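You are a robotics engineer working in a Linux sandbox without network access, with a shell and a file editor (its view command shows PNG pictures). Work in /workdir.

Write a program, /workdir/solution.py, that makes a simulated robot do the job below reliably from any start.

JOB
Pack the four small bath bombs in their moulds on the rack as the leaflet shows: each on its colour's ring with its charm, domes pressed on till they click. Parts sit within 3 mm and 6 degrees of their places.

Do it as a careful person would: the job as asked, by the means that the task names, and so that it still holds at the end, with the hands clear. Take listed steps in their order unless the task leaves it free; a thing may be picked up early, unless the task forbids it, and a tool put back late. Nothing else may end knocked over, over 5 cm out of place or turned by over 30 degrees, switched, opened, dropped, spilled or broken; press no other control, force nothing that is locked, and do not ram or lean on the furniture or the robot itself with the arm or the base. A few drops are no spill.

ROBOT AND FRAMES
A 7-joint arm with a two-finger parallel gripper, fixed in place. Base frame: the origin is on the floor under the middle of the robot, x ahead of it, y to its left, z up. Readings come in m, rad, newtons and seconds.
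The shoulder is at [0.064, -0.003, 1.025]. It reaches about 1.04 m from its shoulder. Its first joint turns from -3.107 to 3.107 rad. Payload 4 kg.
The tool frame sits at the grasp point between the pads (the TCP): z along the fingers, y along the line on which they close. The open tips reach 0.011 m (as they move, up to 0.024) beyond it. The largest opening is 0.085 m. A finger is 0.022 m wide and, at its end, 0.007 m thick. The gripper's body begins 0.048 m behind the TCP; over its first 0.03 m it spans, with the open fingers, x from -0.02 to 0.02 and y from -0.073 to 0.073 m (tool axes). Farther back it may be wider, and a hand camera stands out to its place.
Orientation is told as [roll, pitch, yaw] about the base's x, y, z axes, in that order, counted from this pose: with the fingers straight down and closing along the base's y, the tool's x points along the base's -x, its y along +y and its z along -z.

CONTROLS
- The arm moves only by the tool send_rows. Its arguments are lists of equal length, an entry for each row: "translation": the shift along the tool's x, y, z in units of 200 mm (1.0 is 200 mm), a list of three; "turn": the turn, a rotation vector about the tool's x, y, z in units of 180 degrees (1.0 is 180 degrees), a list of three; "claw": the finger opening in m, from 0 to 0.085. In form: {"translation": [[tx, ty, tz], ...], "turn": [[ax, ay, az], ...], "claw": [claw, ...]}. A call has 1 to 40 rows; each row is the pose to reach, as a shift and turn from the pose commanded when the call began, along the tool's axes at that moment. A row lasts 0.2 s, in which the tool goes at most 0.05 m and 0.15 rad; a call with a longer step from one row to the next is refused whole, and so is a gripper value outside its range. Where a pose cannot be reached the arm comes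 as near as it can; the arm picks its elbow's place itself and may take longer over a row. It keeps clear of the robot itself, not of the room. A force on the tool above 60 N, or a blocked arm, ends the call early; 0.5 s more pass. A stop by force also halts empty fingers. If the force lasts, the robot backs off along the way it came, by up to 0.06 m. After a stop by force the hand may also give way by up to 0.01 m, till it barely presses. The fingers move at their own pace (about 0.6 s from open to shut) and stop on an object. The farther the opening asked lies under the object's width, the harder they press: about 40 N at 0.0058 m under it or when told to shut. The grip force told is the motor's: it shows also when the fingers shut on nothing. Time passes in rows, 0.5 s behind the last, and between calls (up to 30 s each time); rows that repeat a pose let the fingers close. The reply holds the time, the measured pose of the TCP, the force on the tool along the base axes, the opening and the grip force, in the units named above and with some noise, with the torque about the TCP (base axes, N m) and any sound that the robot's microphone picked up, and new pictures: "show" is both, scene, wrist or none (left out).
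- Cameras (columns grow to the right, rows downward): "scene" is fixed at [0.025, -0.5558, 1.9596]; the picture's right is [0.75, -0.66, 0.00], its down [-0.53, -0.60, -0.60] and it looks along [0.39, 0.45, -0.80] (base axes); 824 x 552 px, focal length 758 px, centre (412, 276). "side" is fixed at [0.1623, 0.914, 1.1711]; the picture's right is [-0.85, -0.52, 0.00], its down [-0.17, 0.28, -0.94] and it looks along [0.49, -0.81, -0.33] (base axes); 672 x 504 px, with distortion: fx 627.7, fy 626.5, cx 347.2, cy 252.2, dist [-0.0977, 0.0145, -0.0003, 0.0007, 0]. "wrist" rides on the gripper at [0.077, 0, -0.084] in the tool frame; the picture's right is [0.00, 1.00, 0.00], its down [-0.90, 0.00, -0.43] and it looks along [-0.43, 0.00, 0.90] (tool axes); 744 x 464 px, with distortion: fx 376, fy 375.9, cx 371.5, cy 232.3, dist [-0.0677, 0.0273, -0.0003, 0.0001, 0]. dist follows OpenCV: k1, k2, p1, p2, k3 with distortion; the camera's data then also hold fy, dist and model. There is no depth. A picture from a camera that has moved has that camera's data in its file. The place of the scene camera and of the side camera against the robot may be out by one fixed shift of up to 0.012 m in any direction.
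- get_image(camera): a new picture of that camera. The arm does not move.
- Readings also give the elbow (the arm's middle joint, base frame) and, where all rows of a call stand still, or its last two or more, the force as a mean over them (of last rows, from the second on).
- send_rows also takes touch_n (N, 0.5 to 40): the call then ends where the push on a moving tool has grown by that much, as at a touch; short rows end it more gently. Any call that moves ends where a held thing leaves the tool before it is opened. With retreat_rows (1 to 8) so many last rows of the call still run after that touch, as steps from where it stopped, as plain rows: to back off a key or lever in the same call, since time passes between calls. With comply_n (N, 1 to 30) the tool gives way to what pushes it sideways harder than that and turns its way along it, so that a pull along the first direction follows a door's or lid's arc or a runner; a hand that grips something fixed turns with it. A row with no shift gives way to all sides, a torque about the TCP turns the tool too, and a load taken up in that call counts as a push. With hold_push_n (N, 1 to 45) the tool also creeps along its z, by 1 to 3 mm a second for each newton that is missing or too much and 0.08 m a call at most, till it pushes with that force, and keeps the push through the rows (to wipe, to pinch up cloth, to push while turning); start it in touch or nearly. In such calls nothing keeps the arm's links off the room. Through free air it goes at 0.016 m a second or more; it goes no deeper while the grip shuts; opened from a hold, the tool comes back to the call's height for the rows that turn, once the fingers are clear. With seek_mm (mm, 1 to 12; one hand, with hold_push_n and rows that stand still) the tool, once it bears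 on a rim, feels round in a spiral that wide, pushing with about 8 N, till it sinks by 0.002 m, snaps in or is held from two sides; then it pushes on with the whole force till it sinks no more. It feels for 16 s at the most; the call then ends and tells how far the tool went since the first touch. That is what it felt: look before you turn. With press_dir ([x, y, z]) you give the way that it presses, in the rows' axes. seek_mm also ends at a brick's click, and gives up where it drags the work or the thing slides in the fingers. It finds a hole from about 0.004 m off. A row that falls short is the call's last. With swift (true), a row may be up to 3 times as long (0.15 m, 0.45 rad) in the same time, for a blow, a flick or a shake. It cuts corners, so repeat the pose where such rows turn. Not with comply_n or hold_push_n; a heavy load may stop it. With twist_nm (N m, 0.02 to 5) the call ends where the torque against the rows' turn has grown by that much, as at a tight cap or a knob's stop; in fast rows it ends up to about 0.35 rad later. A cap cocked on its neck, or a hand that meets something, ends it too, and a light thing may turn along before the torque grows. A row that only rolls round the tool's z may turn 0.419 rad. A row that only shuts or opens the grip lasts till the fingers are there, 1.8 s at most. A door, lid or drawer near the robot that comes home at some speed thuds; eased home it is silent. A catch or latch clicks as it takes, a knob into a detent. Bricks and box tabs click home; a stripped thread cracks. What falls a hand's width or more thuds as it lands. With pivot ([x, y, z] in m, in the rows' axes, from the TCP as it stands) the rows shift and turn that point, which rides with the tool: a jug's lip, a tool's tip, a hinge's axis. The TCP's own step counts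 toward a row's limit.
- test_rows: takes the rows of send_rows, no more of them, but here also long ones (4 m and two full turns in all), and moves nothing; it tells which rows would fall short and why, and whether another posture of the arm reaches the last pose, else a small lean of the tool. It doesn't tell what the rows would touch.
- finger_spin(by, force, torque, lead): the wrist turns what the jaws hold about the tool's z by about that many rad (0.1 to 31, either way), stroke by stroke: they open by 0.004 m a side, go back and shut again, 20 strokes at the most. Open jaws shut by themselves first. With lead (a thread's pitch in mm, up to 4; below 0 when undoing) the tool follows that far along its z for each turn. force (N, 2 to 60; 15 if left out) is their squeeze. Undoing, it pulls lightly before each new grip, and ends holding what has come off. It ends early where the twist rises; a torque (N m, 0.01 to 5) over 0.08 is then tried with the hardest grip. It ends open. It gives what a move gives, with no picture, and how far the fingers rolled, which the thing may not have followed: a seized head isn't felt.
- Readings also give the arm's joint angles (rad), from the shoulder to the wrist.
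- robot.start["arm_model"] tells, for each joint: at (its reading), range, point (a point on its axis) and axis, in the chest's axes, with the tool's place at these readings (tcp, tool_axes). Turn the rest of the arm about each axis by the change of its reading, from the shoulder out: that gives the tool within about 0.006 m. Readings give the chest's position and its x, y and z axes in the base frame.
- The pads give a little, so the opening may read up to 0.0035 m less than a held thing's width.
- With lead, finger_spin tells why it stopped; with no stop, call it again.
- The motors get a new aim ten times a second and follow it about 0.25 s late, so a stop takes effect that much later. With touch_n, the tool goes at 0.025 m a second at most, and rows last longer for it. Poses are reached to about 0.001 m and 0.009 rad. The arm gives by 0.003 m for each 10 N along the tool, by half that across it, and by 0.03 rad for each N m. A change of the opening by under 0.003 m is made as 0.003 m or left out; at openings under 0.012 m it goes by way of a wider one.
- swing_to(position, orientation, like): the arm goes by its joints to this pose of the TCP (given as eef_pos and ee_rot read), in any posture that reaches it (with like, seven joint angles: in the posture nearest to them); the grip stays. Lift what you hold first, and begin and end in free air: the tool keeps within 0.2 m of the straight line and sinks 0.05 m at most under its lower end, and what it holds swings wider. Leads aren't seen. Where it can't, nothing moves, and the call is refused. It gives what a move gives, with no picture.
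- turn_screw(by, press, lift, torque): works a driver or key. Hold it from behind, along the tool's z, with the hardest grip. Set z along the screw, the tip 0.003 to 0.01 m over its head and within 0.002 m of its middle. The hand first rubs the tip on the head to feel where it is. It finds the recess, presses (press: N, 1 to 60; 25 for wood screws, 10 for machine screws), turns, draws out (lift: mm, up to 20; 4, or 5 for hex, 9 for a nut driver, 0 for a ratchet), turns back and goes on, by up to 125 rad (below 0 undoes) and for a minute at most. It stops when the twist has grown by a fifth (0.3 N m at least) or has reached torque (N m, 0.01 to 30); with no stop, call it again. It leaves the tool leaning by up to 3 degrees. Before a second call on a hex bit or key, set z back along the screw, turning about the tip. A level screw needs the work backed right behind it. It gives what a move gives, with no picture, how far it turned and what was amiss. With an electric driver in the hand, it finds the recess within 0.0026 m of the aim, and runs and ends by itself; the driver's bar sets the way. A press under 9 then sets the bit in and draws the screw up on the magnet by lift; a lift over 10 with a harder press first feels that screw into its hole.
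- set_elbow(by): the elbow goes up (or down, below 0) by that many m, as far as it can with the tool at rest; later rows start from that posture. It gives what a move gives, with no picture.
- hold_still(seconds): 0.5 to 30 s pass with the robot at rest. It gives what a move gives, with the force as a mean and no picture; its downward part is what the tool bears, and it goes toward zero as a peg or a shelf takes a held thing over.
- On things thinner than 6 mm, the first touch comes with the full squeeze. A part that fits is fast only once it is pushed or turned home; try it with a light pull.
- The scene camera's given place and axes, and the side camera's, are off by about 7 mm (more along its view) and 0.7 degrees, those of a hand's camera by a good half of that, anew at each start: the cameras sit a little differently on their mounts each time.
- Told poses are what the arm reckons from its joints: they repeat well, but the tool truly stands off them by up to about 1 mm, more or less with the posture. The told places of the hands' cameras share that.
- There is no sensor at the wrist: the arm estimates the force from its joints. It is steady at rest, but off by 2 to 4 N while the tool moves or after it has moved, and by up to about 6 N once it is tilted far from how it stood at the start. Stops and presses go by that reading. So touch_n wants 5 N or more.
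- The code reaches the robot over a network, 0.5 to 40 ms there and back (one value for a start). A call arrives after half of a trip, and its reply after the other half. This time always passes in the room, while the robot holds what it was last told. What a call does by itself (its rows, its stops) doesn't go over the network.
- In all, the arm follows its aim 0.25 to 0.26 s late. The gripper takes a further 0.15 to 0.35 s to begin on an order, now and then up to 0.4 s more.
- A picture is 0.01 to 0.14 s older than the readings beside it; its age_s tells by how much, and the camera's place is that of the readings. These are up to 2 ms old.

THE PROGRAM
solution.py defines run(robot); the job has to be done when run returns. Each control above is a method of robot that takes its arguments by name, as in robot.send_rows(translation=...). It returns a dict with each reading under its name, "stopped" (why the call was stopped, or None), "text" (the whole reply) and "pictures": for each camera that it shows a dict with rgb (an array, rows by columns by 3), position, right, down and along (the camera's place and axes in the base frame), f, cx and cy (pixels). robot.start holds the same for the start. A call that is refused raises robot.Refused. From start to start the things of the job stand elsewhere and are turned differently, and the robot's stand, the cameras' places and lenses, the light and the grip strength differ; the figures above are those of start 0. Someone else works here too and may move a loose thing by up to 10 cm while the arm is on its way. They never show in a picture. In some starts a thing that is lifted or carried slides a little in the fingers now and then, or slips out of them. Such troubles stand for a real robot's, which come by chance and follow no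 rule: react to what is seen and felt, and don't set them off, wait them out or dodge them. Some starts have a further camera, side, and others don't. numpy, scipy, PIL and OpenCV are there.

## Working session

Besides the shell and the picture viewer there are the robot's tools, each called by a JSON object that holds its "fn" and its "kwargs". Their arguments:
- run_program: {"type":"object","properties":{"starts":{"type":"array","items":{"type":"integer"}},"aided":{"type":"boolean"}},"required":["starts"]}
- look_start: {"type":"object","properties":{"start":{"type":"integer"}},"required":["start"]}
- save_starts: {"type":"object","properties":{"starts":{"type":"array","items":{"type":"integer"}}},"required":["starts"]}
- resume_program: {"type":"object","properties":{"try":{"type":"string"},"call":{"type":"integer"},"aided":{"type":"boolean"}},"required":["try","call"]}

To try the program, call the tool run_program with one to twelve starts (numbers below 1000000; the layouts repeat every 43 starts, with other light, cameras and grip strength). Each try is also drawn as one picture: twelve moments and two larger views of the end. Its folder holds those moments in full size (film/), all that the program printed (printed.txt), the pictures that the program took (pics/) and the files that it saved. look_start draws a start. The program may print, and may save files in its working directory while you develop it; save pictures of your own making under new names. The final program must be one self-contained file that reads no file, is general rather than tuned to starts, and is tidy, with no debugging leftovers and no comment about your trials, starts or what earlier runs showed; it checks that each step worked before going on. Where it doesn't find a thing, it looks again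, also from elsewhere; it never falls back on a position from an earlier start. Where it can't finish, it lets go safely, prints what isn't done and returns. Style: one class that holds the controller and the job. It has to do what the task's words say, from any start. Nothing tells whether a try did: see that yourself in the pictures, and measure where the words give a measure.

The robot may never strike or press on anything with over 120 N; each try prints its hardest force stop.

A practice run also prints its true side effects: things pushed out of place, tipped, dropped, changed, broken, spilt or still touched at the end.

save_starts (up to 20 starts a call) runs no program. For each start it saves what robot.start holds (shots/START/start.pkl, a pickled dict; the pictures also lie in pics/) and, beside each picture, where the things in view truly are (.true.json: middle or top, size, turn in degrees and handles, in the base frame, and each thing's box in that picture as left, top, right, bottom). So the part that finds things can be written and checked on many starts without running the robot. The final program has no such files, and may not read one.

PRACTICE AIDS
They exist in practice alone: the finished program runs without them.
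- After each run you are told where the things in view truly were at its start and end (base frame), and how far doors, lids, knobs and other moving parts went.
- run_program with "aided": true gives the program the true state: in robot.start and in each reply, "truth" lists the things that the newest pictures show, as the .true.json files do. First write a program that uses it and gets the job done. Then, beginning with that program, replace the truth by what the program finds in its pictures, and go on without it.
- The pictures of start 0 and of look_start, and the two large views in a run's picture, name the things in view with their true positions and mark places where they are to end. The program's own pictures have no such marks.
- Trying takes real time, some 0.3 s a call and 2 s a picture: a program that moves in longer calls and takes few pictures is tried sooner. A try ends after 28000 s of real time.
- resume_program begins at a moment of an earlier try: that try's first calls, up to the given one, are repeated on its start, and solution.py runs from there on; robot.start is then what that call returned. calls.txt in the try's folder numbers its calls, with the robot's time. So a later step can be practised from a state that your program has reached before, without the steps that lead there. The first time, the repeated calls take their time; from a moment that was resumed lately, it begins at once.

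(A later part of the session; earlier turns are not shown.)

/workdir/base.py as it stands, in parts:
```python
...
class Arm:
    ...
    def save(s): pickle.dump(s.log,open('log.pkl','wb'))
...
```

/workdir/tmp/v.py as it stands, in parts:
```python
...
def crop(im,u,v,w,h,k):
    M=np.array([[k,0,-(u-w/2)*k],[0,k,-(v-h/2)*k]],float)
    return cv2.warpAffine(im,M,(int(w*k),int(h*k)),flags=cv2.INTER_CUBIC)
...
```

{"fn": "run_program", "kwargs": {"starts": [86,90,92,93,95,97], "aided": true}}

```text
start 86: the program ran to its end; ended at 692 s after 261 calls; force stops 0; side effects: none; picture: runs/022_start86/film.png
truly, at the start (base frame, m): mould rack middle [0.644, 0.053, 0.749], turned -86.0 degrees; mould cup middle [0.581, -0.108, 0.758], turned -89.0 degrees; small pink bath ball middle [0.611, 0.273, 0.767], turned -90.0 degrees; red heart charm middle [0.527, 0.342, 0.755], turned 134.0 degrees; mould cup middle [0.582, -0.195, 0.758], turned -89.0 degrees; small yellow bath ball middle [0.611, 0.421, 0.767], turned -90.0 degrees; purple flower charm middle [0.545, 0.276, 0.756], turned -90.0 degrees; mould cup middle [0.583, -0.282, 0.758], turned -89.0 degrees; small green bath ball middle [0.611, 0.199, 0.767], turned -90.0 degrees; orange star charm middle [0.526, 0.414, 0.758], turned -84.0 degrees; mould cup middle [0.584, -0.369, 0.758], turned -89.0 degrees; small blue bath ball middle [0.611, 0.347, 0.767], turned -90.0 degrees; teal fish charm middle [0.545, 0.208, 0.756], turned -90.0 degrees; mould dome middle [0.667, -0.107, 0.769], turned -89.0 degrees; mould dome middle [0.668, -0.194, 0.769], turned -89.0 degrees; mould dome middle [0.669, -0.281, 0.769], turned -89.0 degrees
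truly, at the end (base frame, m): mould rack middle [0.644, 0.053, 0.749], turned -86.0 degrees; mould cup middle [0.69, 0.013, 0.765], turned -146.0 degrees; small pink bath ball middle [0.685, 0.099, 0.782], turned 109.0 degrees; red heart charm middle [0.685, 0.099, 0.806], turned -86.0 degrees; mould cup middle [0.685, 0.099, 0.765], turned -176.0 degrees; small yellow bath ball middle [0.689, 0.013, 0.782], turned 169.0 degrees; purple flower charm middle [0.689, 0.014, 0.806], turned -145.0 degrees; mould cup middle [0.604, 0.008, 0.765], turned -176.0 degrees; small green bath ball middle [0.599, 0.094, 0.782], turned 34.0 degrees; orange star charm middle [0.599, 0.095, 0.806], turned -14.0 degrees; mould cup middle [0.598, 0.093, 0.765], turned -176.0 degrees; small blue bath ball middle [0.605, 0.008, 0.782], turned 34.0 degrees; teal fish charm middle [0.605, 0.008, 0.806], turned -86.0 degrees; mould dome middle [0.69, 0.013, 0.797], turned -71.0 degrees; mould dome middle [0.685, 0.099, 0.797], turned -26.0 degrees; mould dome middle [0.604, 0.008, 0.797], turned 5.0 degrees
.1 w 58.0 spare 14.0 lean 0->0 seated True lift 0.0 cpu 0.2
225   606     guarded free [-0.2,0.2,-0.0] [0.7 0.4 2.1]
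225   606   at grasp True [-0.1,-0.5,0.2] support=0.97 agreement=0.97 sure=1.00 n0 dome [669.6,-280.1,768.9] t0.3 | err [0.6,0.9,-0.1] t0
226   608     claw 52.5 56.7 11.5
227   612   in hand [0.0,0.0,1.6] 0.2 support=0.97 agreement=0.97 sure=1.00 n0 dome [603.5,8.6,856.8] t0.4 | err [0.5,0.6,-2.2] t0
228   615     guarded free [0.4,-0.5,0.1] [ 0.7 -1.1  1.3]
229   616     guarded free [-0.4,0.1,-0.2] [1.1 0.3 0.8]
230   618     guarded free [0.1,0.2,0.4] [0.4 0.5 1.1]
230   618   set down True [0.2,0.2,-1.1]
231   619     claw 67.0 67.2 0.0
234   626     guarded free [0.2,0.3,0.2] [0.7 0.6 0.9]
235   628     guarded TOUCH [0.8,0.7,7.6] [0.9 0.8 2.5]
235   628   feel -0.4 [0.8,0.7,-0.4] lean 0 [0.9 0.8 2.5]
237   630     guarded free [0.6,-0.4,4.0] [-1.2  0.2 14.1]
238   631      heard: snap
238   631     guarded free [0.5,-0.1,2.8] [-1.7  1.  19.4]
239   632   press True 1
239   632 BRING dome green
241   639   inspect True 2 dome [670.8,-366.9,768.9] t0.5 | err [-19.2,-379.9,-28.1] t0 support=0.99 agreement=0.98 sure=1.00 n0
241   639   plan cost 0.4 w 58.0 spare 14.0 lean 7->7 seated True lift 0.0 cpu 0.1
243   645     guarded free [-0.7,0.2,-0.0] [ 1.2 -0.2  0.6]
243   645   at grasp True [-0.0,-0.6,0.2] support=0.94 agreement=0.94 sure=1.00 n0 dome [670.8,-366.9,768.9] t0.5 | err [-19.2,-379.9,-28.1] t0
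244   647     claw 52.5 56.3 13.6
245   652   in hand [-0.0,-0.0,0.7] 0.2 support=0.84 agreement=0.81 sure=1.00 n0 dome [597.8,94.1,856.1] t0.3 | err [-6.2,86.1,59.1] t0
246   655     guarded free [0.0,-0.5,0.6] [0.4 0.6 0.2]
247   656     guarded free [0.3,0.3,0.1] [0.6 0.6 1. ]
248   658     guarded TOUCH [-0.1,0.1,3.5] [1.6 0.8 2.8]
248   658   set down True [-0.0,0.1,2.0]
249   660     claw 67.0 66.8 0.2
252   666     guarded free [0.0,0.2,-0.6] [0.8 1.2 0.7]
253   668     guarded TOUCH [0.2,0.5,7.8] [1.9 1.7 3.1]
253   668   feel -0.2 [0.2,0.5,-0.2] lean 0 [1.9 1.7 3.1]
254   669     guarded free [0.4,-0.1,3.8] [0.6 1.7 9.1]
255   670     guarded free [0.5,-0.3,3.8] [ 0.4  1.8 14.8]
256   671      heard: snap
256   671     guarded free [0.3,-0.2,2.8] [-0.4  0.6 19.8]
257   672   press True 1
257   672   home
261   692     claw 85.0 84.7 0.0
All four bath bombs are packed.
EVENTS
139   394 stock [585.2,310.4,739.6] tray [585.3,310.3,749.6]
183   513   misplacement heart 0.78 [-0.8,0.2,0.7] 7.2
packed 16 calls 262 pics 115 time 691.8

start 90: the program ran to its end; ended at 735 s after 252 calls; force stops 0; side effects: none; picture: runs/022_start90/film.png
truly, at the start (base frame, m): mould rack middle [0.542, -0.052, 0.749], turned -88.0 degrees; mould cup middle [0.469, -0.21, 0.758], turned -90.0 degrees; small pink bath ball middle [0.511, 0.173, 0.767], turned -90.0 degrees; red heart charm middle [0.445, 0.244, 0.756], turned -90.0 degrees; mould cup middle [0.469, -0.297, 0.758], turned -90.0 degrees; small yellow bath ball middle [0.511, 0.321, 0.767], turned -90.0 degrees; purple flower charm middle [0.445, 0.176, 0.756], turned -90.0 degrees; mould cup middle [0.469, -0.384, 0.758], turned -90.0 degrees; small green bath ball middle [0.511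, 0.099, 0.767], turned -90.0 degrees; orange star charm middle [0.427, 0.308, 0.755], turned -15.0 degrees; mould cup middle [0.454, -0.47, 0.758], turned 145.0 degrees; small blue bath ball middle [0.511, 0.247, 0.767], turned -90.0 degrees; teal fish charm middle [0.445, 0.108, 0.756], turned -90.0 degrees; mould dome middle [0.555, -0.21, 0.769], turned -90.0 degrees; mould dome middle [0.555, -0.297, 0.769], turned -90.0 degrees; mould dome middle [0.555, -0.384, 0.769], turned -90.0 degrees
truly, at the end (base frame, m): mould rack middle [0.542, -0.052, 0.749], turned -88.0 degrees; mould cup middle [0.588, -0.094, 0.765], turned 108.0 degrees; small pink bath ball middle [0.584, -0.008, 0.782], turned 33.0 degrees; red heart charm middle [0.584, -0.008, 0.806], turned -87.0 degrees; mould cup middle [0.585, -0.008, 0.765], turned -173.0 degrees; small yellow bath ball middle [0.588, -0.093, 0.782], turned 108.0 degrees; purple flower charm middle [0.588, -0.093, 0.806], turned 31.0 degrees; mould cup middle [0.502, -0.097, 0.765], turned -61.0 degrees; small green bath ball middle [0.498, -0.012, 0.782], turned -12.0 degrees; orange star charm middle [0.5, -0.011, 0.806], turned -87.0 degrees; mould cup middle [0.498, -0.012, 0.765], turned 57.0 degrees; small blue bath ball middle [0.501, -0.098, 0.782], turned 32.0 degrees; teal fish charm middle [0.501, -0.098, 0.806], turned -87.0 degrees; mould dome middle [0.588, -0.094, 0.797], turned 47.0 degrees; mould dome middle [0.585, -0.008, 0.797], turned -164.0 degrees; mould dome middle [0.502, -0.097, 0.797], turned 77.0 degrees
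t0 support=0.94 agreement=0.92 sure=1.00 n0
215   651   plan cost 0.1 w 58.0 spare 14.0 lean 0->0 seated True lift 0.0 cpu 0.2
217   657     guarded free [0.1,-1.3,0.3] [-0.5  1.8  2.2]
217   657   at grasp True [-0.4,-0.1,0.3] support=0.99 agreement=0.99 sure=1.00 n0 dome [554.7,-383.2,768.6] t0.2 | err [-0.3,0.8,-0.4] t0
218   659     claw 52.5 56.4 16.9
219   664   in hand [-0.0,0.0,-0.8] 0.1 support=0.64 agreement=0.64 sure=1.00 n0 dome [500.1,-95.6,857.8] t0.2 | err [-0.9,1.4,-0.2] t0
220   667     guarded free [-0.3,-0.2,-0.2] [-1.5  0.9  2.1]
221   670     guarded free [0.2,-0.6,1.2] [-2.7 -0.5  3.7]
221   670   set down True [0.2,-0.5,-0.3]
222   671     claw 67.0 67.6 0.1
225   678     guarded free [0.0,0.0,-0.5] [ 1.3 -0.1  0.7]
226   680     guarded TOUCH [0.6,0.0,8.0] [-1.9  0.9  1.3]
226   680   feel -0.0 [0.6,0.0,-0.0] lean 0 [-1.9  0.9  1.3]
228   682     guarded free [0.5,0.3,3.7] [-3.4  1.5 16.2]
229   682      heard: snap
229   682     guarded free [0.5,0.2,3.2] [-4.1  3.2 23.1]
230   684   press True 1
230   684 BRING dome green
232   692   inspect True 2 dome [570.2,-477.8,769.0] t0.4 | err [-17.8,-383.8,-28.0] t0 support=0.94 agreement=0.95 sure=1.00 n0
232   692   plan cost 0.4 w 58.0 spare 14.0 lean 8->8 seated True lift 0.0 cpu 0.2
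234   698     guarded free [-0.9,0.4,-0.3] [-0.4  1.9  1.1]
234   698   at grasp True [-0.6,-0.2,-0.2] support=0.97 agreement=0.96 sure=1.00 n0 dome [570.2,-477.8,769.0] t0.4 | err [-17.8,-383.8,-28.0] t0
235   700     claw 52.5 56.4 13.6
236   706   in hand [-0.0,0.0,-0.5] 0.1 support=0.67 agreement=0.67 sure=1.00 n0 dome [499.4,-10.3,858.5] t0.3 | err [-85.6,-2.3,61.5] t0
237   709     guarded free [0.5,0.5,-0.2] [-1.4  1.9  3.8]
238   710     guarded free [-0.1,-0.5,1.0] [-1.1  2.8  1.9]
239   712     guarded free [0.1,-0.8,1.6] [-1.3  0.6  5.6]
239   712   set down True [0.1,-0.8,0.1]
240   714     claw 67.0 67.6 0.1
243   720     guarded free [-0.8,-0.3,-0.6] [0.1 1.5 0.4]
244   722     guarded TOUCH [0.7,0.2,8.0] [ 1.3 -1.4  1.5]
244   722   feel -0.0 [0.7,0.2,-0.0] lean 0 [ 1.3 -1.4  1.5]
245   723     guarded free [0.2,-0.1,3.8] [ 0.1 -0.9  8.5]
246   724     guarded free [0.6,0.5,3.7] [ 0.3 -1.1 16.4]
247   725      heard: snap
247   725     guarded free [0.4,0.6,3.0] [-1.3 -1.7 24.2]
248   726   press True 1
248   726   home
252   736     claw 85.0 84.9 0.2
All four bath bombs are packed.
EVENTS
135   431 stock [484.9,210.5,739.7] tray [484.3,210.0,749.7]
packed 16 calls 253 pics 115 time 735.5

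start 92: the program ran to its end; ended at 937 s after 348 calls; force stops 0; side effects: none; picture: runs/022_start92/film.png
truly, at the start (base frame, m): mould rack middle [0.555, 0.05, 0.749], turned -90.0 degrees; mould cup middle [0.454, -0.107, 0.758], turned -90.0 degrees; small pink bath ball middle [0.509, 0.277, 0.767], turned -89.0 degrees; red heart charm middle [0.441, 0.347, 0.756], turned -89.0 degrees; mould cup middle [0.455, -0.194, 0.758], turned -90.0 degrees; small yellow bath ball middle [0.506, 0.425, 0.767], turned -89.0 degrees; purple flower charm middle [0.443, 0.279, 0.756], turned -89.0 degrees; mould cup middle [0.456, -0.281, 0.758], turned -90.0 degrees; small green bath ball middle [0.51, 0.203, 0.767], turned -89.0 degrees; orange star charm middle [0.441, 0.415, 0.756], turned -89.0 degrees; mould cup middle [0.456, -0.368, 0.758], turned -90.0 degrees; small blue bath ball middle [0.507, 0.351, 0.767], turned -89.0 degrees; teal fish charm middle [0.444, 0.211, 0.756], turned -89.0 degrees; mould dome middle [0.54, -0.106, 0.769], turned -90.0 degrees; mould dome middle [0.555, -0.193, 0.769], turned -148.0 degrees; mould dome middle [0.542, -0.28, 0.769], turned -90.0 degrees
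truly, at the end (base frame, m): mould rack middle [0.555, 0.05, 0.749], turned -90.0 degrees; mould cup middle [0.599, 0.093, 0.765], turned 179.0 degrees; small pink bath ball middle [0.6, 0.094, 0.782], turned 16.0 degrees; red heart charm middle [0.599, 0.093, 0.806], turned -90.0 degrees; mould cup middle [0.599, 0.007, 0.765], turned 87.0 degrees; small yellow bath ball middle [0.598, 0.007, 0.782], turned -104.0 degrees; purple flower charm middle [0.599, 0.006, 0.806], turned 86.0 degrees; mould cup middle [0.512, 0.093, 0.765], turned 135.0 degrees; small green bath ball middle [0.513, 0.092, 0.782], turned 106.0 degrees; orange star charm middle [0.514, 0.092, 0.806], turned -162.0 degrees; mould cup middle [0.513, 0.006, 0.765], turned 122.0 degrees; small blue bath ball middle [0.512, 0.007, 0.782], turned 33.0 degrees; teal fish charm middle [0.512, 0.006, 0.806], turned -89.0 degrees; mould dome middle [0.599, 0.093, 0.797], turned 29.0 degrees; mould dome middle [0.599, 0.007, 0.797], turned 92.0 degrees; mould dome middle [0.512, 0.093, 0.797], turned 119.0 degrees
n cost 0.1 w 58.0 spare 14.0 lean 1->0 seated True lift 0.0 cpu 0.2
323   889     guarded free [0.4,0.1,0.0] [ 1.7 -0.9  0.6]
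323   889   at grasp True [-0.5,0.3,-0.0] support=0.99 agreement=0.99 sure=1.00 n0 dome [541.5,-367.8,770.0] t1.0 | err [-57.5,-374.8,-27.0] t0
324   890     claw 52.5 56.2 17.1
325   895   in hand [-0.0,-0.0,0.3] 0.2 support=0.73 agreement=0.72 sure=1.00 n0 dome [511.5,5.1,857.7] t0.4 | err [-87.5,-1.9,60.7] t0
326   898     guarded free [-0.1,-0.2,-0.2] [ 0.9  0.5 -1.2]
327   900     guarded TOUCH [0.6,-0.0,4.7] [ 1.8 -0.8  0.8]
327   900   set down False [0.7,0.0,3.2]
328   902   in hand [0.0,-0.0,-0.1] 0.2 support=0.67 agreement=0.65 sure=1.00 n0 dome [511.6,5.4,859.0] t0.3 | err [-87.4,-1.6,62.0] t0
329   904     guarded free [0.5,0.4,0.1] [ 1.1 -1.7 -0.4]
330   906     guarded free [-0.2,-0.5,0.2] [-0.1 -1.8 -1.5]
331   906     guarded free [-0.1,0.1,-0.6] [ 1.3 -1.4 -0.8]
332   908     guarded TOUCH [0.4,-0.2,5.0] [ 2.  -0.1  1.2]
332   908   set down False [0.4,-0.2,3.5]
333   910   in hand [0.0,-0.0,0.6] 0.2 support=0.58 agreement=0.57 sure=1.00 n0 dome [511.7,5.1,858.2] t0.3 | err [-87.3,-1.9,61.2] t0
334   913     guarded free [-0.1,-0.3,-0.2] [ 1.  -0.5  0.7]
335   915     guarded TOUCH [-0.2,-0.2,4.5] [ 1.6 -1.5  0.9]
335   915   set down True [-0.2,-0.2,3.0]
336   917     claw 67.0 67.5 0.0
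339   923     guarded free [-0.3,0.7,0.5] [1.3 0.3 0.2]
340   926     guarded TOUCH [1.0,0.5,7.9] [ 1.4 -0.4  1.2]
340   926   feel -0.1 [1.0,0.5,-0.1] lean 0 [ 1.4 -0.4  1.2]
342   928     guarded free [0.6,-0.1,3.7] [-0.4 -1.8 15.7]
343   928      heard: snap
343   928     guarded free [0.4,-0.4,3.2] [-1.  -1.3 20.4]
344   930   press True 1
344   930   home
348   937     claw 85.0 85.0 0.1
All four bath bombs are packed.
EVENTS
 85   260   misplacement pink ball 1.14 [0.8,-0.5,1.0] 6.8
 85   260   ! no plan pink ball
 87   268   misplacement pink ball 0.84 [0.1,-0.5,1.6] 5.0
109   332   misplacement yellow ball 0.75 [2.1,-0.9,-0.2] 1.5
144   439   misplacement blue ball 0.83 [0.7,-0.4,2.3] 0.8
154   476   misplacement blue ball 0.73 [0.3,-0.3,2.2] 0.7
196   597   misplacement star 4.07 [0.0,1.5,0.8] 24.6
235   693   set down False [0.1,-0.1,3.4]
256   737   set down False [0.6,0.2,3.5]
259   744   set down False [0.8,0.5,3.4]
262   751   set down False [-0.7,-0.1,3.4]
266   759   set down False [0.2,-0.4,5.3]
269   766   set down False [1.1,0.3,4.0]
272   773   set down False [0.2,0.3,5.8]
packed 16 calls 349 pics 145 time 937.2

start 93: the program ran to its end; ended at 719 s after 266 calls; force stops 0; side effects: none; picture: runs/022_start93/film.png
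truly, at the start (base frame, m): mould rack middle [0.663, -0.055, 0.749], turned -92.0 degrees; mould cup middle [0.583, -0.213, 0.758], turned -89.0 degrees; small pink bath ball middle [0.611, 0.173, 0.767], turned -90.0 degrees; red heart charm middle [0.545, 0.244, 0.756], turned -90.0 degrees; mould cup middle [0.584, -0.3, 0.758], turned -89.0 degrees; small yellow bath ball middle [0.611, 0.321, 0.767], turned -90.0 degrees; purple flower charm middle [0.545, 0.176, 0.756], turned -90.0 degrees; mould cup middle [0.585, -0.387, 0.758], turned -89.0 degrees; small green bath ball middle [0.611, 0.099, 0.767], turned -90.0 degrees; orange star charm middle [0.555, 0.347, 0.752], turned 75.0 degrees; mould cup middle [0.584, -0.489, 0.758], turned -6.0 degrees; small blue bath ball middle [0.611, 0.247, 0.767], turned -90.0 degrees; teal fish charm middle [0.545, 0.108, 0.756], turned -90.0 degrees; mould dome middle [0.673, -0.196, 0.769], turned -173.0 degrees; mould dome middle [0.67, -0.299, 0.769], turned -89.0 degrees; mould dome middle [0.671, -0.386, 0.769], turned -89.0 degrees
truly, at the end (base frame, m): mould rack middle [0.663, -0.055, 0.749], turned -92.0 degrees; mould cup middle [0.708, -0.013, 0.765], turned 180.0 degrees; small pink bath ball middle [0.708, -0.013, 0.782], turned 29.0 degrees; red heart charm middle [0.707, -0.013, 0.806], turned -90.0 degrees; mould cup middle [0.705, -0.099, 0.765], turned 179.0 degrees; small yellow bath ball middle [0.706, -0.098, 0.782], turned 104.0 degrees; purple flower charm middle [0.706, -0.098, 0.806], turned 29.0 degrees; mould cup middle [0.622, -0.011, 0.765], turned -180.0 degrees; small green bath ball middle [0.623, -0.01, 0.782], turned 27.0 degrees; orange star charm middle [0.624, -0.011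, 0.806], turned -91.0 degrees; mould cup middle [0.619, -0.096, 0.765], turned -67.0 degrees; small blue bath ball middle [0.62, -0.096, 0.782], turned 104.0 degrees; teal fish charm middle [0.62, -0.097, 0.806], turned -91.0 degrees; mould dome middle [0.708, -0.013, 0.797], turned 140.0 degrees; mould dome middle [0.705, -0.099, 0.797], turned -16.0 degrees; mould dome middle [0.622, -0.011, 0.797], turned -90.0 degrees
] t0 support=0.93 agreement=0.77 sure=1.00 n0
230   630   plan cost 0.4 w 58.0 spare 14.0 lean 7->8 seated True lift 0.0 cpu 0.1
232   636     guarded free [0.2,-0.4,0.2] [-0.5  0.2  0.2]
232   636   at grasp True [0.1,-0.6,0.4] support=0.93 agreement=0.93 sure=1.00 n0 dome [672.3,-387.0,768.3] t0.2 | err [1.3,-1.0,-0.7] t0
233   637     claw 52.5 56.4 16.9
234   641   in hand [-0.0,-0.0,1.3] 0.3 support=0.86 agreement=0.85 sure=1.00 n0 dome [620.9,-11.6,858.6] t0.6 | err [0.9,-0.6,-2.4] t1
235   644     guarded free [-0.2,-0.1,-0.5] [-0.8  0.6  0.4]
236   646     guarded free [-0.1,0.2,0.1] [-1.2  0.6  0. ]
236   646   set down True [-0.1,0.2,-1.4]
237   648     claw 67.0 67.6 0.0
240   655     guarded free [-0.6,0.7,-0.2] [-0.6  1.2  0.7]
241   657     guarded TOUCH [1.0,-0.6,8.1] [-1.3  0.3  1.4]
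241   657   feel 0.1 [1.0,-0.6,0.1] lean 0 [-1.3  0.3  1.4]
243   659     guarded free [0.1,0.1,3.8] [-2.3  0.3 12.4]
244   660      heard: snap
244   660     guarded free [0.4,0.1,3.0] [-4.7  0.6 18.1]
245   661   press True 1
245   661 BRING dome blue
247   669   inspect True 2 dome [651.3,-461.8,768.5] t0.5 | err [-53.7,-362.8,-28.5] t0 support=0.93 agreement=0.81 sure=1.00 n0
247   669   plan cost 0.9 w 58.0 spare 14.0 lean 16->15 seated True lift 0.0 cpu 0.1
249   675     guarded free [0.1,1.1,-0.9] [-0.9  0.2  1.2]
249   675   at grasp True [0.1,-0.8,0.1] support=0.96 agreement=0.96 sure=1.00 n0 dome [651.3,-461.8,768.5] t0.5 | err [-53.7,-362.8,-28.5] t0
250   677     claw 52.5 56.4 15.2
251   680   rack True [-1.0,-0.1,0.0]
251   680   in hand [-0.0,0.0,0.0] 0.2 support=0.59 agreement=0.58 sure=1.00 n0 dome [619.3,-98.7,858.8] t0.2 | err [-85.7,0.3,61.8] t0
252   683     guarded free [0.2,0.0,0.2] [-1.2  0.4  0.4]
253   685     guarded free [0.1,0.1,0.8] [-2.6  2.   2.3]
253   685   set down True [0.2,0.1,-0.7]
254   687     claw 67.0 67.6 0.0
257   694     guarded free [-0.4,0.5,-0.5] [-0.9  0.6  0.1]
258   696     guarded TOUCH [1.2,-0.2,8.0] [-0.1  1.2  0.3]
258   696   feel -0.0 [1.2,-0.2,-0.0] lean 0 [-0.1  1.2  0.3]
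260   698     guarded free [0.4,-0.4,3.9] [-2.1  2.1 11.3]
261   699      heard: snap
261   699     guarded free [0.5,-0.4,3.0] [-2.   2.2 16.8]
262   700   press True 1
262   700   home
266   719     claw 85.0 85.2 0.1
All four bath bombs are packed.
EVENTS
174   498   misplacement fish 0.84 [0.5,0.5,-0.5] 5.3
186   531   misplacement fish 0.75 [1.2,-0.2,-0.6] 6.9
228   624   ! pick failed dome
packed 16 calls 267 pics 121 time 718.8

start 95: the program ran to its end; ended at 759 s after 282 calls; force stops 0; side effects: none; picture: runs/022_start95/film.png
truly, at the start (base frame, m): mould rack middle [0.759, 0.002, 0.749], turned -90.0 degrees; mould cup middle [0.654, -0.153, 0.758], turned -91.0 degrees; small pink bath ball middle [0.702, 0.234, 0.767], turned -94.0 degrees; red heart charm middle [0.64, 0.309, 0.756], turned -94.0 degrees; mould cup middle [0.652, -0.24, 0.758], turned -91.0 degrees; small yellow bath ball middle [0.711, 0.382, 0.767], turned -94.0 degrees; purple flower charm middle [0.636, 0.241, 0.756], turned -94.0 degrees; mould cup middle [0.649, -0.327, 0.758], turned -91.0 degrees; small green bath ball middle [0.697, 0.16, 0.767], turned -94.0 degrees; orange star charm middle [0.646, 0.377, 0.756], turned -94.0 degrees; mould cup middle [0.647, -0.414, 0.758], turned -91.0 degrees; small blue bath ball middle [0.706, 0.308, 0.767], turned -94.0 degrees; teal fish charm middle [0.632, 0.173, 0.756], turned -94.0 degrees; mould dome middle [0.74, -0.155, 0.769], turned -91.0 degrees; mould dome middle [0.738, -0.242, 0.769], turned -91.0 degrees; mould dome middle [0.735, -0.329, 0.769], turned -91.0 degrees
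truly, at the end (base frame, m): mould rack middle [0.759, 0.002, 0.749], turned -90.0 degrees; mould cup middle [0.802, 0.045, 0.765], turned 74.0 degrees; small pink bath ball middle [0.802, 0.045, 0.782], turned -124.0 degrees; red heart charm middle [0.802, 0.045, 0.806], turned -88.0 degrees; mould cup middle [0.802, -0.041, 0.765], turned 143.0 degrees; small yellow bath ball middle [0.802, -0.042, 0.782], turned -125.0 degrees; purple flower charm middle [0.802, -0.042, 0.806], turned 89.0 degrees; mould cup middle [0.717, 0.045, 0.765], turned 178.0 degrees; small green bath ball middle [0.717, 0.044, 0.782], turned 23.0 degrees; orange star charm middle [0.718, 0.044, 0.806], turned -92.0 degrees; mould cup middle [0.716, -0.041, 0.765], turned 177.0 degrees; small blue bath ball middle [0.716, -0.041, 0.782], turned 27.0 degrees; teal fish charm middle [0.715, -0.042, 0.806], turned -87.0 degrees; mould dome middle [0.802, 0.045, 0.797], turned -74.0 degrees; mould dome middle [0.802, -0.041, 0.797], turned -92.0 degrees; mould dome middle [0.717, 0.045, 0.797], turned -136.0 degrees
   682     guarded free [0.5,0.5,0.6] [ 0.8 -0.7  1.3]
249   683     guarded free [-0.4,-0.3,-0.4] [ 1.  -0.3  1.1]
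250   685     guarded free [0.3,-0.2,0.7] [ 0.9 -0.2  4.3]
250   685   set down True [0.3,-0.2,-0.8]
251   687     claw 67.0 66.8 0.0
254   694     guarded free [-0.2,-0.2,-0.4] [1.9 0.1 1.9]
255   696     guarded TOUCH [1.0,0.2,8.0] [ 1.1 -0.1  2.6]
255   696   feel -0.0 [1.0,0.2,-0.0] lean 0 [ 1.1 -0.1  2.6]
257   698     guarded free [1.1,-0.1,4.0] [ 0.   0.2 11.9]
258   699     guarded free [1.0,0.0,3.9] [ 1.  -0.2 16.3]
259   700      heard: snap
259   700     guarded free [0.8,0.2,2.9] [ 1.2  0.4 20.6]
260   701   press True 1
260   701 BRING dome blue
262   709   inspect True 2 dome [732.2,-415.9,767.6] t0.3 | err [-69.8,-374.9,-29.4] t0 support=0.99 agreement=0.84 sure=1.00 n0
262   709   plan cost 1.9 w 58.0 spare 14.0 lean 22->23 seated True lift 0.0 cpu 0.1
264   715     guarded free [0.3,-0.1,0.2] [ 0.7 -1.2  3.1]
264   715   at grasp True [-0.2,-1.3,-0.5] support=0.96 agreement=0.96 sure=1.00 n0 dome [732.2,-415.9,767.6] t0.3 | err [-69.8,-374.9,-29.4] t0
265   716     claw 52.5 56.7 10.2
266   720   in hand [0.0,0.0,0.0] 0.0 support=0.50 agreement=0.50 sure=0.00 n0 dome [715.4,-41.2,856.9] t0.3 | err [-1.6,-86.2,59.9] t0
267   723     guarded free [-0.3,0.3,-0.6] [0.4 0.  3.9]
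268   725     guarded free [0.3,0.2,0.8] [ 0.9 -0.3  7.2]
268   725   set down True [0.3,0.2,-0.6]
269   727     claw 67.0 67.1 0.0
272   734     guarded free [0.1,-0.2,-0.0] [ 0.3 -0.5  2.9]
273   736     guarded TOUCH [0.8,0.5,7.9] [0.5 0.7 4.2]
273   736   feel -0.1 [0.8,0.5,-0.1] lean 1 [0.5 0.7 4.2]
275   738     guarded free [0.4,-0.3,3.9] [-0.7  0.4 13. ]
276   739     guarded free [1.1,0.0,3.7] [-1.3  0.9 17.9]
277   740      heard: snap
277   740     guarded free [0.2,0.3,3.2] [-1.1  1.3 21.9]
278   741   press True 1
278   741   home
282   759     claw 85.0 85.3 0.0
All four bath bombs are packed.
EVENTS
 66   207   misplacement cup 0.77 [-0.8,1.0,1.9] 2.7
 78   238   misplacement cup 0.79 [0.6,-1.4,1.8] 0.5
 78   238   misplacement cup 0.89 [0.8,-1.7,1.9] 0.2
110   327   at grasp False None none green ball [695.6,160.4,765.0] t0.7 | err [14.6,-40.6,-2.0] t0
111   329   ! pick failed green ball
113   335   inspect False 2 green ball [695.6,160.4,765.0] t0.7 | err [14.6,-40.6,-2.0] t0 none
115   346 stock [695.6,160.4,738.5] tray [675.2,272.7,748.5]
141   424   misplacement blue ball 0.75 [-0.6,0.4,0.3] 4.5
packed 16 calls 283 pics 127 time 758.9

start 97: the program ran to its end; ended at 871 s after 325 calls; force stops 0; side effects: water jug was pushed out of place; picture: runs/022_start97/film.png
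truly, at the start (base frame, m): mould rack middle [0.561, 0.051, 0.749], turned -86.0 degrees; mould cup middle [0.469, -0.11, 0.758], turned -90.0 degrees; small pink bath ball middle [0.503, 0.285, 0.767], turned -89.0 degrees; red heart charm middle [0.418, 0.346, 0.755], turned -134.0 degrees; mould cup middle [0.469, -0.197, 0.758], turned -90.0 degrees; small yellow bath ball middle [0.501, 0.433, 0.767], turned -89.0 degrees; purple flower charm middle [0.437, 0.287, 0.756], turned -89.0 degrees; mould cup middle [0.469, -0.284, 0.758], turned -90.0 degrees; small green bath ball middle [0.505, 0.211, 0.767], turned -89.0 degrees; orange star charm middle [0.431, 0.455, 0.753], turned -112.0 degrees; mould cup middle [0.469, -0.371, 0.758], turned -90.0 degrees; small blue bath ball middle [0.502, 0.359, 0.767], turned -89.0 degrees; teal fish charm middle [0.423, 0.188, 0.752], turned -35.0 degrees; mould dome middle [0.555, -0.11, 0.769], turned -90.0 degrees; mould dome middle [0.555, -0.197, 0.769], turned -90.0 degrees; mould dome middle [0.555, -0.284, 0.769], turned -90.0 degrees
truly, at the end (base frame, m): mould rack middle [0.562, 0.051, 0.749], turned -86.0 degrees; mould cup middle [0.608, 0.011, 0.765], turned -173.0 degrees; small pink bath ball middle [0.602, 0.098, 0.782], turned 36.0 degrees; red heart charm middle [0.602, 0.098, 0.806], turned -86.0 degrees; mould cup middle [0.602, 0.097, 0.765], turned 64.0 degrees; small yellow bath ball middle [0.608, 0.011, 0.782], turned -10.0 degrees; purple flower charm middle [0.609, 0.011, 0.806], turned 154.0 degrees; mould cup middle [0.522, 0.006, 0.765], turned -56.0 degrees; small green bath ball middle [0.516, 0.091, 0.782], turned 111.0 degrees; orange star charm middle [0.517, 0.093,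 0.806], turned -14.0 degrees; mould cup middle [0.516, 0.091, 0.765], turned -175.0 degrees; small blue bath ball middle [0.522, 0.006, 0.782], turned 110.0 degrees; teal fish charm middle [0.523, 0.006, 0.806], turned -86.0 degrees; mould dome middle [0.608, 0.011, 0.797], turned 34.0 degrees; mould dome middle [0.602, 0.097, 0.797], turned 109.0 degrees; mould dome middle [0.522, 0.006, 0.797], turned -41.0 degrees
r [0.6,0.4,0.2] t0
294   802     guarded free [0.4,-0.2,-0.1] [-0.8  0.4  0. ]
295   804     guarded TOUCH [0.3,-0.6,4.4] [-2.   0.3  0.6]
295   804   set down True [0.2,-0.6,2.9]
296   805     claw 67.0 66.7 0.2
299   811     guarded free [-0.5,0.3,0.1] [-1.1  1.1  0.8]
300   814     guarded TOUCH [0.7,0.2,7.6] [-2.   1.   1.6]
300   814   feel -0.4 [0.7,0.2,-0.4] lean 0 [-2.   1.   1.6]
301   815     guarded free [0.0,0.1,3.8] [-2.1  0.1  8.9]
302   816     guarded free [1.0,-0.3,3.9] [-3.4  0.7 16.8]
303   817      heard: snap
303   817     guarded free [0.4,-0.4,3.1] [-3.8  0.1 21.9]
304   818   press True 1
304   818 BRING dome green
306   825   inspect True 2 dome [555.1,-370.6,768.5] t0.2 | err [33.1,-376.6,-28.5] t0 support=0.90 agreement=0.90 sure=1.00 n0
306   825   plan cost 0.1 w 58.0 spare 14.0 lean 0->0 seated True lift 0.0 cpu 0.2
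308   831     guarded free [0.4,-0.1,0.3] [-1.3  0.6 -1.1]
308   831   at grasp True [-0.2,0.1,0.2] support=0.94 agreement=0.94 sure=1.00 n0 dome [555.1,-370.6,768.5] t0.2 | err [33.1,-376.6,-28.5] t0
309   833     claw 52.5 56.4 15.1
310   838   in hand [-0.0,0.0,0.6] 0.4 support=0.85 agreement=0.84 sure=1.00 n0 dome [515.1,92.2,857.9] t0.4 | err [-6.9,86.2,60.9] t0
311   841     guarded free [-0.2,0.4,0.3] [-0.1 -0.1  0.7]
312   843     guarded free [-0.7,-0.6,0.4] [-0.6 -0.7  1.1]
312   843   set down True [-0.7,-0.6,-1.1]
313   845     claw 67.0 66.7 0.1
316   851     guarded free [-0.3,-0.4,-0.1] [-0.4 -0.2  1.6]
317   853     guarded TOUCH [0.1,-0.1,7.7] [-1.1  0.   0.9]
317   853   feel -0.3 [0.0,-0.1,-0.3] lean 0 [-1.1  0.   0.9]
319   855     guarded free [0.7,0.3,3.7] [-2.4 -0.1 14.7]
320   856      heard: snap
320   856     guarded free [0.6,0.3,3.1] [-3.3 -0.5 19.9]
321   857   press True 1
321   857   home
325   871     claw 85.0 85.1 0.1
All four bath bombs are packed.
EVENTS
143   424 stock [476.2,323.4,739.6] tray [476.1,323.6,749.6]
178   536   set down False [1.0,-0.3,3.6]
182   542   set down False [0.5,0.1,5.1]
185   547   set down False [0.1,0.0,6.2]
188   552   set down False [1.1,-0.3,6.3]
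191   557   set down False [0.8,-0.3,6.4]
196   564   set down False [0.7,0.4,6.1]
211   609   set down False [0.8,0.8,3.4]
215   615   set down False [0.8,0.7,5.7]
220   622   set down False [0.8,0.7,5.9]
223   627   set down False [0.1,0.4,6.6]
226   632   set down False [0.8,0.4,6.6]
230   638   set down False [0.4,0.3,6.4]
235   650   set down False [0.5,1.0,3.4]
packed 16 calls 326 pics 137 time 871.4
```

View /workdir/runs/022_start97/film.png

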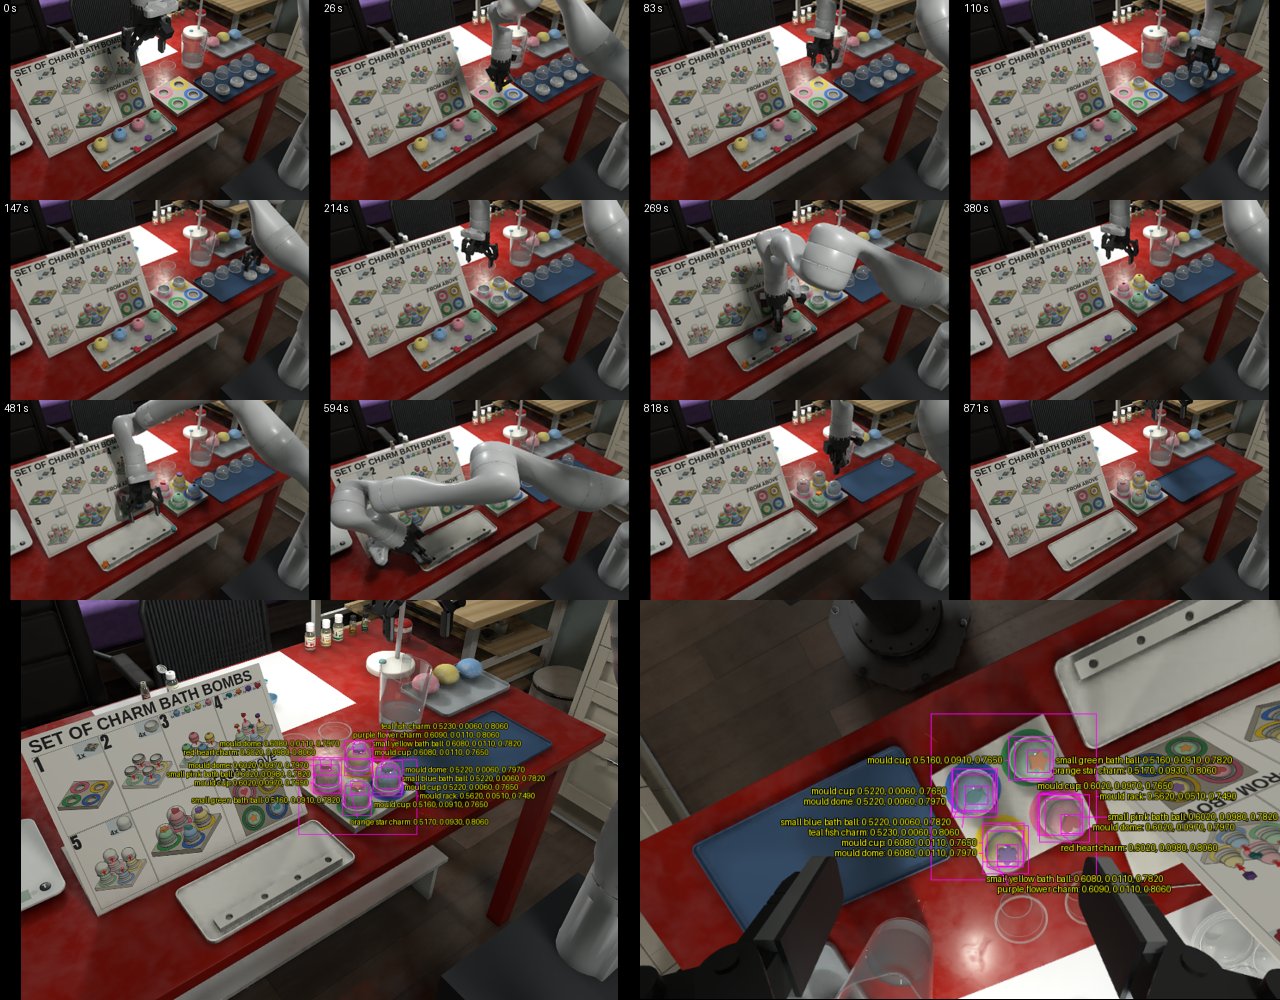

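```bash
cd /workdir && ls runs/022_start97 runs/022_start97/film; cat tmp/rp.py; cat tmp/tj.py
```

```text
runs/022_start97:
calls.txt
film
film.png
log.pkl
pics
printed.txt
solution.py

runs/022_start97/film:
00_0s.png
01_26s.png
02_83s.png
03_110s.png
04_147s.png
05_214s.png
06_269s.png
07_380s.png
08_481s.png
09_594s.png
10_818s.png
11_871s.png
# replay helpers
from tmp.off import *
from PIL import Image
def getlog(run): return pickle.load(open(f'runs/{run}/log.pkl','rb'))
def pic(run,L,k):
    import glob
    F=sorted(glob.glob(f'runs/{run}/pics/*_wrist.png'),key=lambda f:int(f.split('/')[-1].split('_')[0]))
    return np.array(Image.open(F[sum('wrist' in (r.get('pictures') or {}) for _,_,r in L[:k])]).convert('RGB'))
def sheet(run,ks,out='tmp/a.png',cols=2,k=1):
    L=getlog(run); ims=[pic(run,L,i) for i in ks]; ims+=[ims[0]*0]*(-len(ims)%cols)
    im=np.vstack([np.hstack(ims[i:i+cols]) for i in range(0,len(ims),cols)])
    Image.fromarray(cv2.resize(im,None,fx=k,fy=k,interpolation=cv2.INTER_AREA)).save(out)
def reply(run,L,k):
    r=dict(L[k][2]); r['pictures']={c:dict(v,rgb=pic(run,L,k)) for c,v in r['pictures'].items() if c=='wrist'}
    return r
class Stop(Exception): pass
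class Replay:
    class Refused(Exception): pass
    def __init__(s,run,until=10**9): s.run=run; s.L=getlog(run); s.k=0; s.until=until; s.start=reply(run,s.L,0)
    def __getattr__(s,name):
        def call(**kw):
            s.k+=1
            if s.k>s.until or s.k>=len(s.L): raise Stop()
            assert s.L[s.k][0]==name,(s.k,name)
            if 'refused' in s.L[s.k][2]: raise s.Refused(s.L[s.k][2]['refused'])
            return reply(s.run,s.L,s.k)
        return call
# jumps of things that the hand was not holding
from tmp.rp import *
import glob,sys,re
for run in [r.split('/')[-1] for g in sys.argv[1:] for r in sorted(glob.glob('runs/'+g))]:
    L=getlog(run); last={}; held=False; lastk={}; out=[]
    grip=[r.get('grasp_force',0)>5 and r.get('width',0)>.005 for _,_,r in L]
    for k,(n,kw,r) in enumerate(L):
        if 'left the tool' in str(r.get('stopped')): out.append(f'  {k} SLIP z={r["eef_pos"][2]:.3f} w={L[k-1][2]["width"]:.3f}')
        T=r.get('truth') or []
        names=[t['name'] for t in T]
        for t in T:
            key=t['name']; c=np.array(t['centre'])
            if key in('mould cup','mould dome'):
                continue
            if key in last and np.linalg.norm(c-last[key])>.004:
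                near=any(grip[j] and min(np.linalg.norm(L[j][2]['eef_pos']-c),np.linalg.norm(L[j][2]['eef_pos']-last[key]))<.045 for j in range(lastk[key],k+1))
                if not near: out.append(f"  {lastk[key]}-{k} {key} {((c-last[key])*1e3).round()} t{t['tilt']} tool-dist {np.linalg.norm(r['eef_pos']-c):.2f} held {grip[k]}")
            last[key]=c; lastk[key]=k
        for key in('mould cup','mould dome'):
            C=np.array([t['centre'] for t in T if t['name']==key])
            if len(C):
                old=last.get(key,np.zeros((0,3)))
                for c in C:
                    if len(old)>=3 and np.linalg.norm(old-c,axis=1).min()>.004 and c[2]<.775 and not any(grip[j] and np.linalg.norm(L[j][2]['eef_pos']-c)<.06 for j in range(max(k-6,0),k+1)) and k>16:
                        out.append(f"  {k} {key} at {c} tool-dist {np.linalg.norm(r['eef_pos']-c):.2f} held {grip[k]}")
                last[key]=np.vstack([old,C])
    print(run); print('\n'.join(out[:6]))
```

```bash
cd /workdir && python - <<'EOF'
from PIL import Image
import numpy as np
F=['00_0s','02_83s','03_110s','04_147s','05_214s','11_871s']
ims=[Image.open(f'runs/022_start97/film/{f}.png').convert('RGB') for f in F]
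print(ims[0].size)
w,h=ims[0].size
ims=[i.crop((int(w*.4),0,int(w*.95),int(h*.6))) for i in ims]
w,h=ims[0].size
o=Image.new('RGB',(w*3,h*2))
for k,i in enumerate(ims): o.paste(i,((k%3)*w,(k//3)*h))
o.save('tmp/a.png')
EOF
awk '$2>=80 && $2<=215' runs/022_start97/printed.txt | cut -c1-170 | head -90
```

```text
(640, 400)
 23    84   in hand [0.0,0.0,1.0] 1.0 support=0.74 agreement=0.72 sure=1.00 n0 cup [608.1,11.1,801.9] t1.1 | err [0.1,0.1,-1.1] t0
 24    86     guarded free [-0.1,0.2,-0.5] [-0.6  0.1  0.6]
 25    89     guarded free [0.2,0.3,0.8] [-0.6  0.5  1.1]
 25    89   set down True [0.2,0.3,-0.7]
 26    90     claw 66.3 66.5 0.0
 29    99   inspect True 2 cup [607.4,12.7,765.3] t0.8 | err [0.4,0.7,0.3] t0 support=0.96 agreement=0.87 sure=1.00 n0
 29    99   misplacement cup 0.36 [-0.4,0.7,0.7] 0.8
 29    99 BRING cup pink
 31   105   inspect True 2 cup [469.8,-196.6,757.6] t0.6 | err [0.8,0.4,-0.4] t0 support=0.98 agreement=0.92 sure=1.00 n0
 31   105   plan cost 0.4 w 57.0 spare 14.0 lean 7->8 seated True lift 0.0 cpu 0.2
 33   112     guarded free [-0.2,-0.7,-0.1] [-1.3 -0.4  0. ]
 33   112   at grasp True [-0.1,-0.5,-1.1] support=0.68 agreement=0.66 sure=1.00 n0 cup [469.8,-196.6,757.6] t0.6 | err [0.8,0.4,-0.4] t0
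 34   114     claw 51.5 56.4 19.2
 35   122   in hand [0.0,0.0,0.0] 0.0 support=0.52 agreement=0.51 sure=0.00 n0 cup [602.4,96.9,802.9] t0.2 | err [0.4,0.9,-1.1] t2
 36   124     guarded free [0.1,-0.2,0.1] [-0.9  0.   0.6]
 37   126     guarded free [0.0,0.0,1.7] [-3.2  1.5  4.8]
 37   126   set down True [0.1,0.1,0.2]
 38   127     claw 66.0 65.5 0.1
 41   138   inspect True 2 cup [601.9,97.0,764.4] t1.4 | err [-0.1,1.0,-0.6] t0 support=0.80 agreement=0.67 sure=1.00 n0
 41   138   misplacement cup 0.25 [0.1,-0.7,-0.2] 1.4
 41   138 BRING cup blue
 43   144   inspect True 2 cup [469.6,-283.3,758.2] t0.6 | err [0.6,0.7,0.2] t0 support=1.00 agreement=0.89 sure=1.00 n0
 43   144   plan cost 0.2 w 57.0 spare 14.0 lean 1->0 seated True lift 0.0 cpu 0.2
 45   150     guarded free [-0.3,-0.5,-0.4] [-1.3  0.7  0.3]
 45   150   at grasp True [-0.2,-0.4,-0.6] support=0.99 agreement=0.99 sure=1.00 n0 cup [469.6,-283.3,758.2] t0.6 | err [0.6,0.7,0.2] t0
 46   151     claw 51.5 57.3 23.1
 47   155   in hand [0.0,0.0,0.6] 1.1 support=0.75 agreement=0.72 sure=1.00 n0 cup [522.5,5.7,803.4] t1.2 | err [0.5,0.7,-0.6] t1
 48   157     guarded free [0.6,0.2,0.2] [-1.1  1.   0.3]
 49   158     guarded free [-0.5,-0.4,-0.1] [-1.4 -0.4  0.1]
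 50   159     guarded free [-0.5,-0.0,-0.1] [-0.9 -0.1  0.4]
 51   161     guarded free [0.7,0.5,1.8] [-1.6  0.   5.1]
 51   161   set down True [0.6,0.5,0.3]
 52   163     claw 66.3 66.5 0.1
 55   170   inspect True 2 cup [522.3,6.7,764.3] t0.1 | err [0.3,0.7,-0.7] t0 support=0.97 agreement=0.95 sure=1.00 n0
 55   170   misplacement cup 0.22 [0.2,0.5,-0.3] 0.1
 55   170 BRING cup green
 57   177   inspect True 2 cup [469.2,-370.0,758.4] t0.4 | err [0.2,1.0,0.4] t0 support=1.00 agreement=0.80 sure=1.00 n0
 57   177   plan cost 0.1 w 57.0 spare 14.0 lean 0->0 seated True lift 0.0 cpu 0.1
 59   183     guarded free [0.0,-0.4,-0.2] [-2.  -0.5  0.3]
 59   183   at grasp True [0.0,-0.6,-0.9] support=0.88 agreement=0.86 sure=1.00 n0 cup [469.2,-370.0,758.4] t0.4 | err [0.2,1.0,0.4] t0
 60   184     claw 51.5 56.4 19.4
 62   194   in hand [0.0,0.0,0.7] 0.3 support=0.76 agreement=0.76 sure=1.00 n0 cup [515.8,92.7,801.9] t0.4 | err [-0.2,0.7,-0.1] t0
 63   196     guarded free [-0.8,-0.5,0.2] [-0.2  0.3  0.4]
 64   197     guarded free [0.6,-0.2,0.3] [-1.4  0.1 -0.1]
 65   198     guarded free [-0.4,0.4,0.1] [-0.7  0.   0.3]
 66   200     guarded free [0.6,0.4,1.7] [-0.3  0.5  4.9]
 66   200   set down True [0.7,0.3,0.2]
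 67   202     claw 66.0 66.7 0.1
 70   208   inspect True 2 cup [516.7,91.6,765.3] t0.5 | err [0.7,0.6,0.3] t0 support=0.98 agreement=0.95 sure=1.00 n0
 70   208   misplacement cup 0.28 [0.5,0.2,0.7] 0.5
 70   208 REVIEW cup
 72   214   misplacement cup 0.67 [-0.3,-0.7,-0.5] 4.0
 72   214   misplacement cup 0.18 [0.5,0.1,-0.0] 1.1
 72   214   misplacement cup 0.3 [0.8,-0.3,-0.1] 0.3
 72   214   misplacement cup 0.29 [0.4,0.4,-0.7] 1.3
 72   214 BRING ball yellow
```

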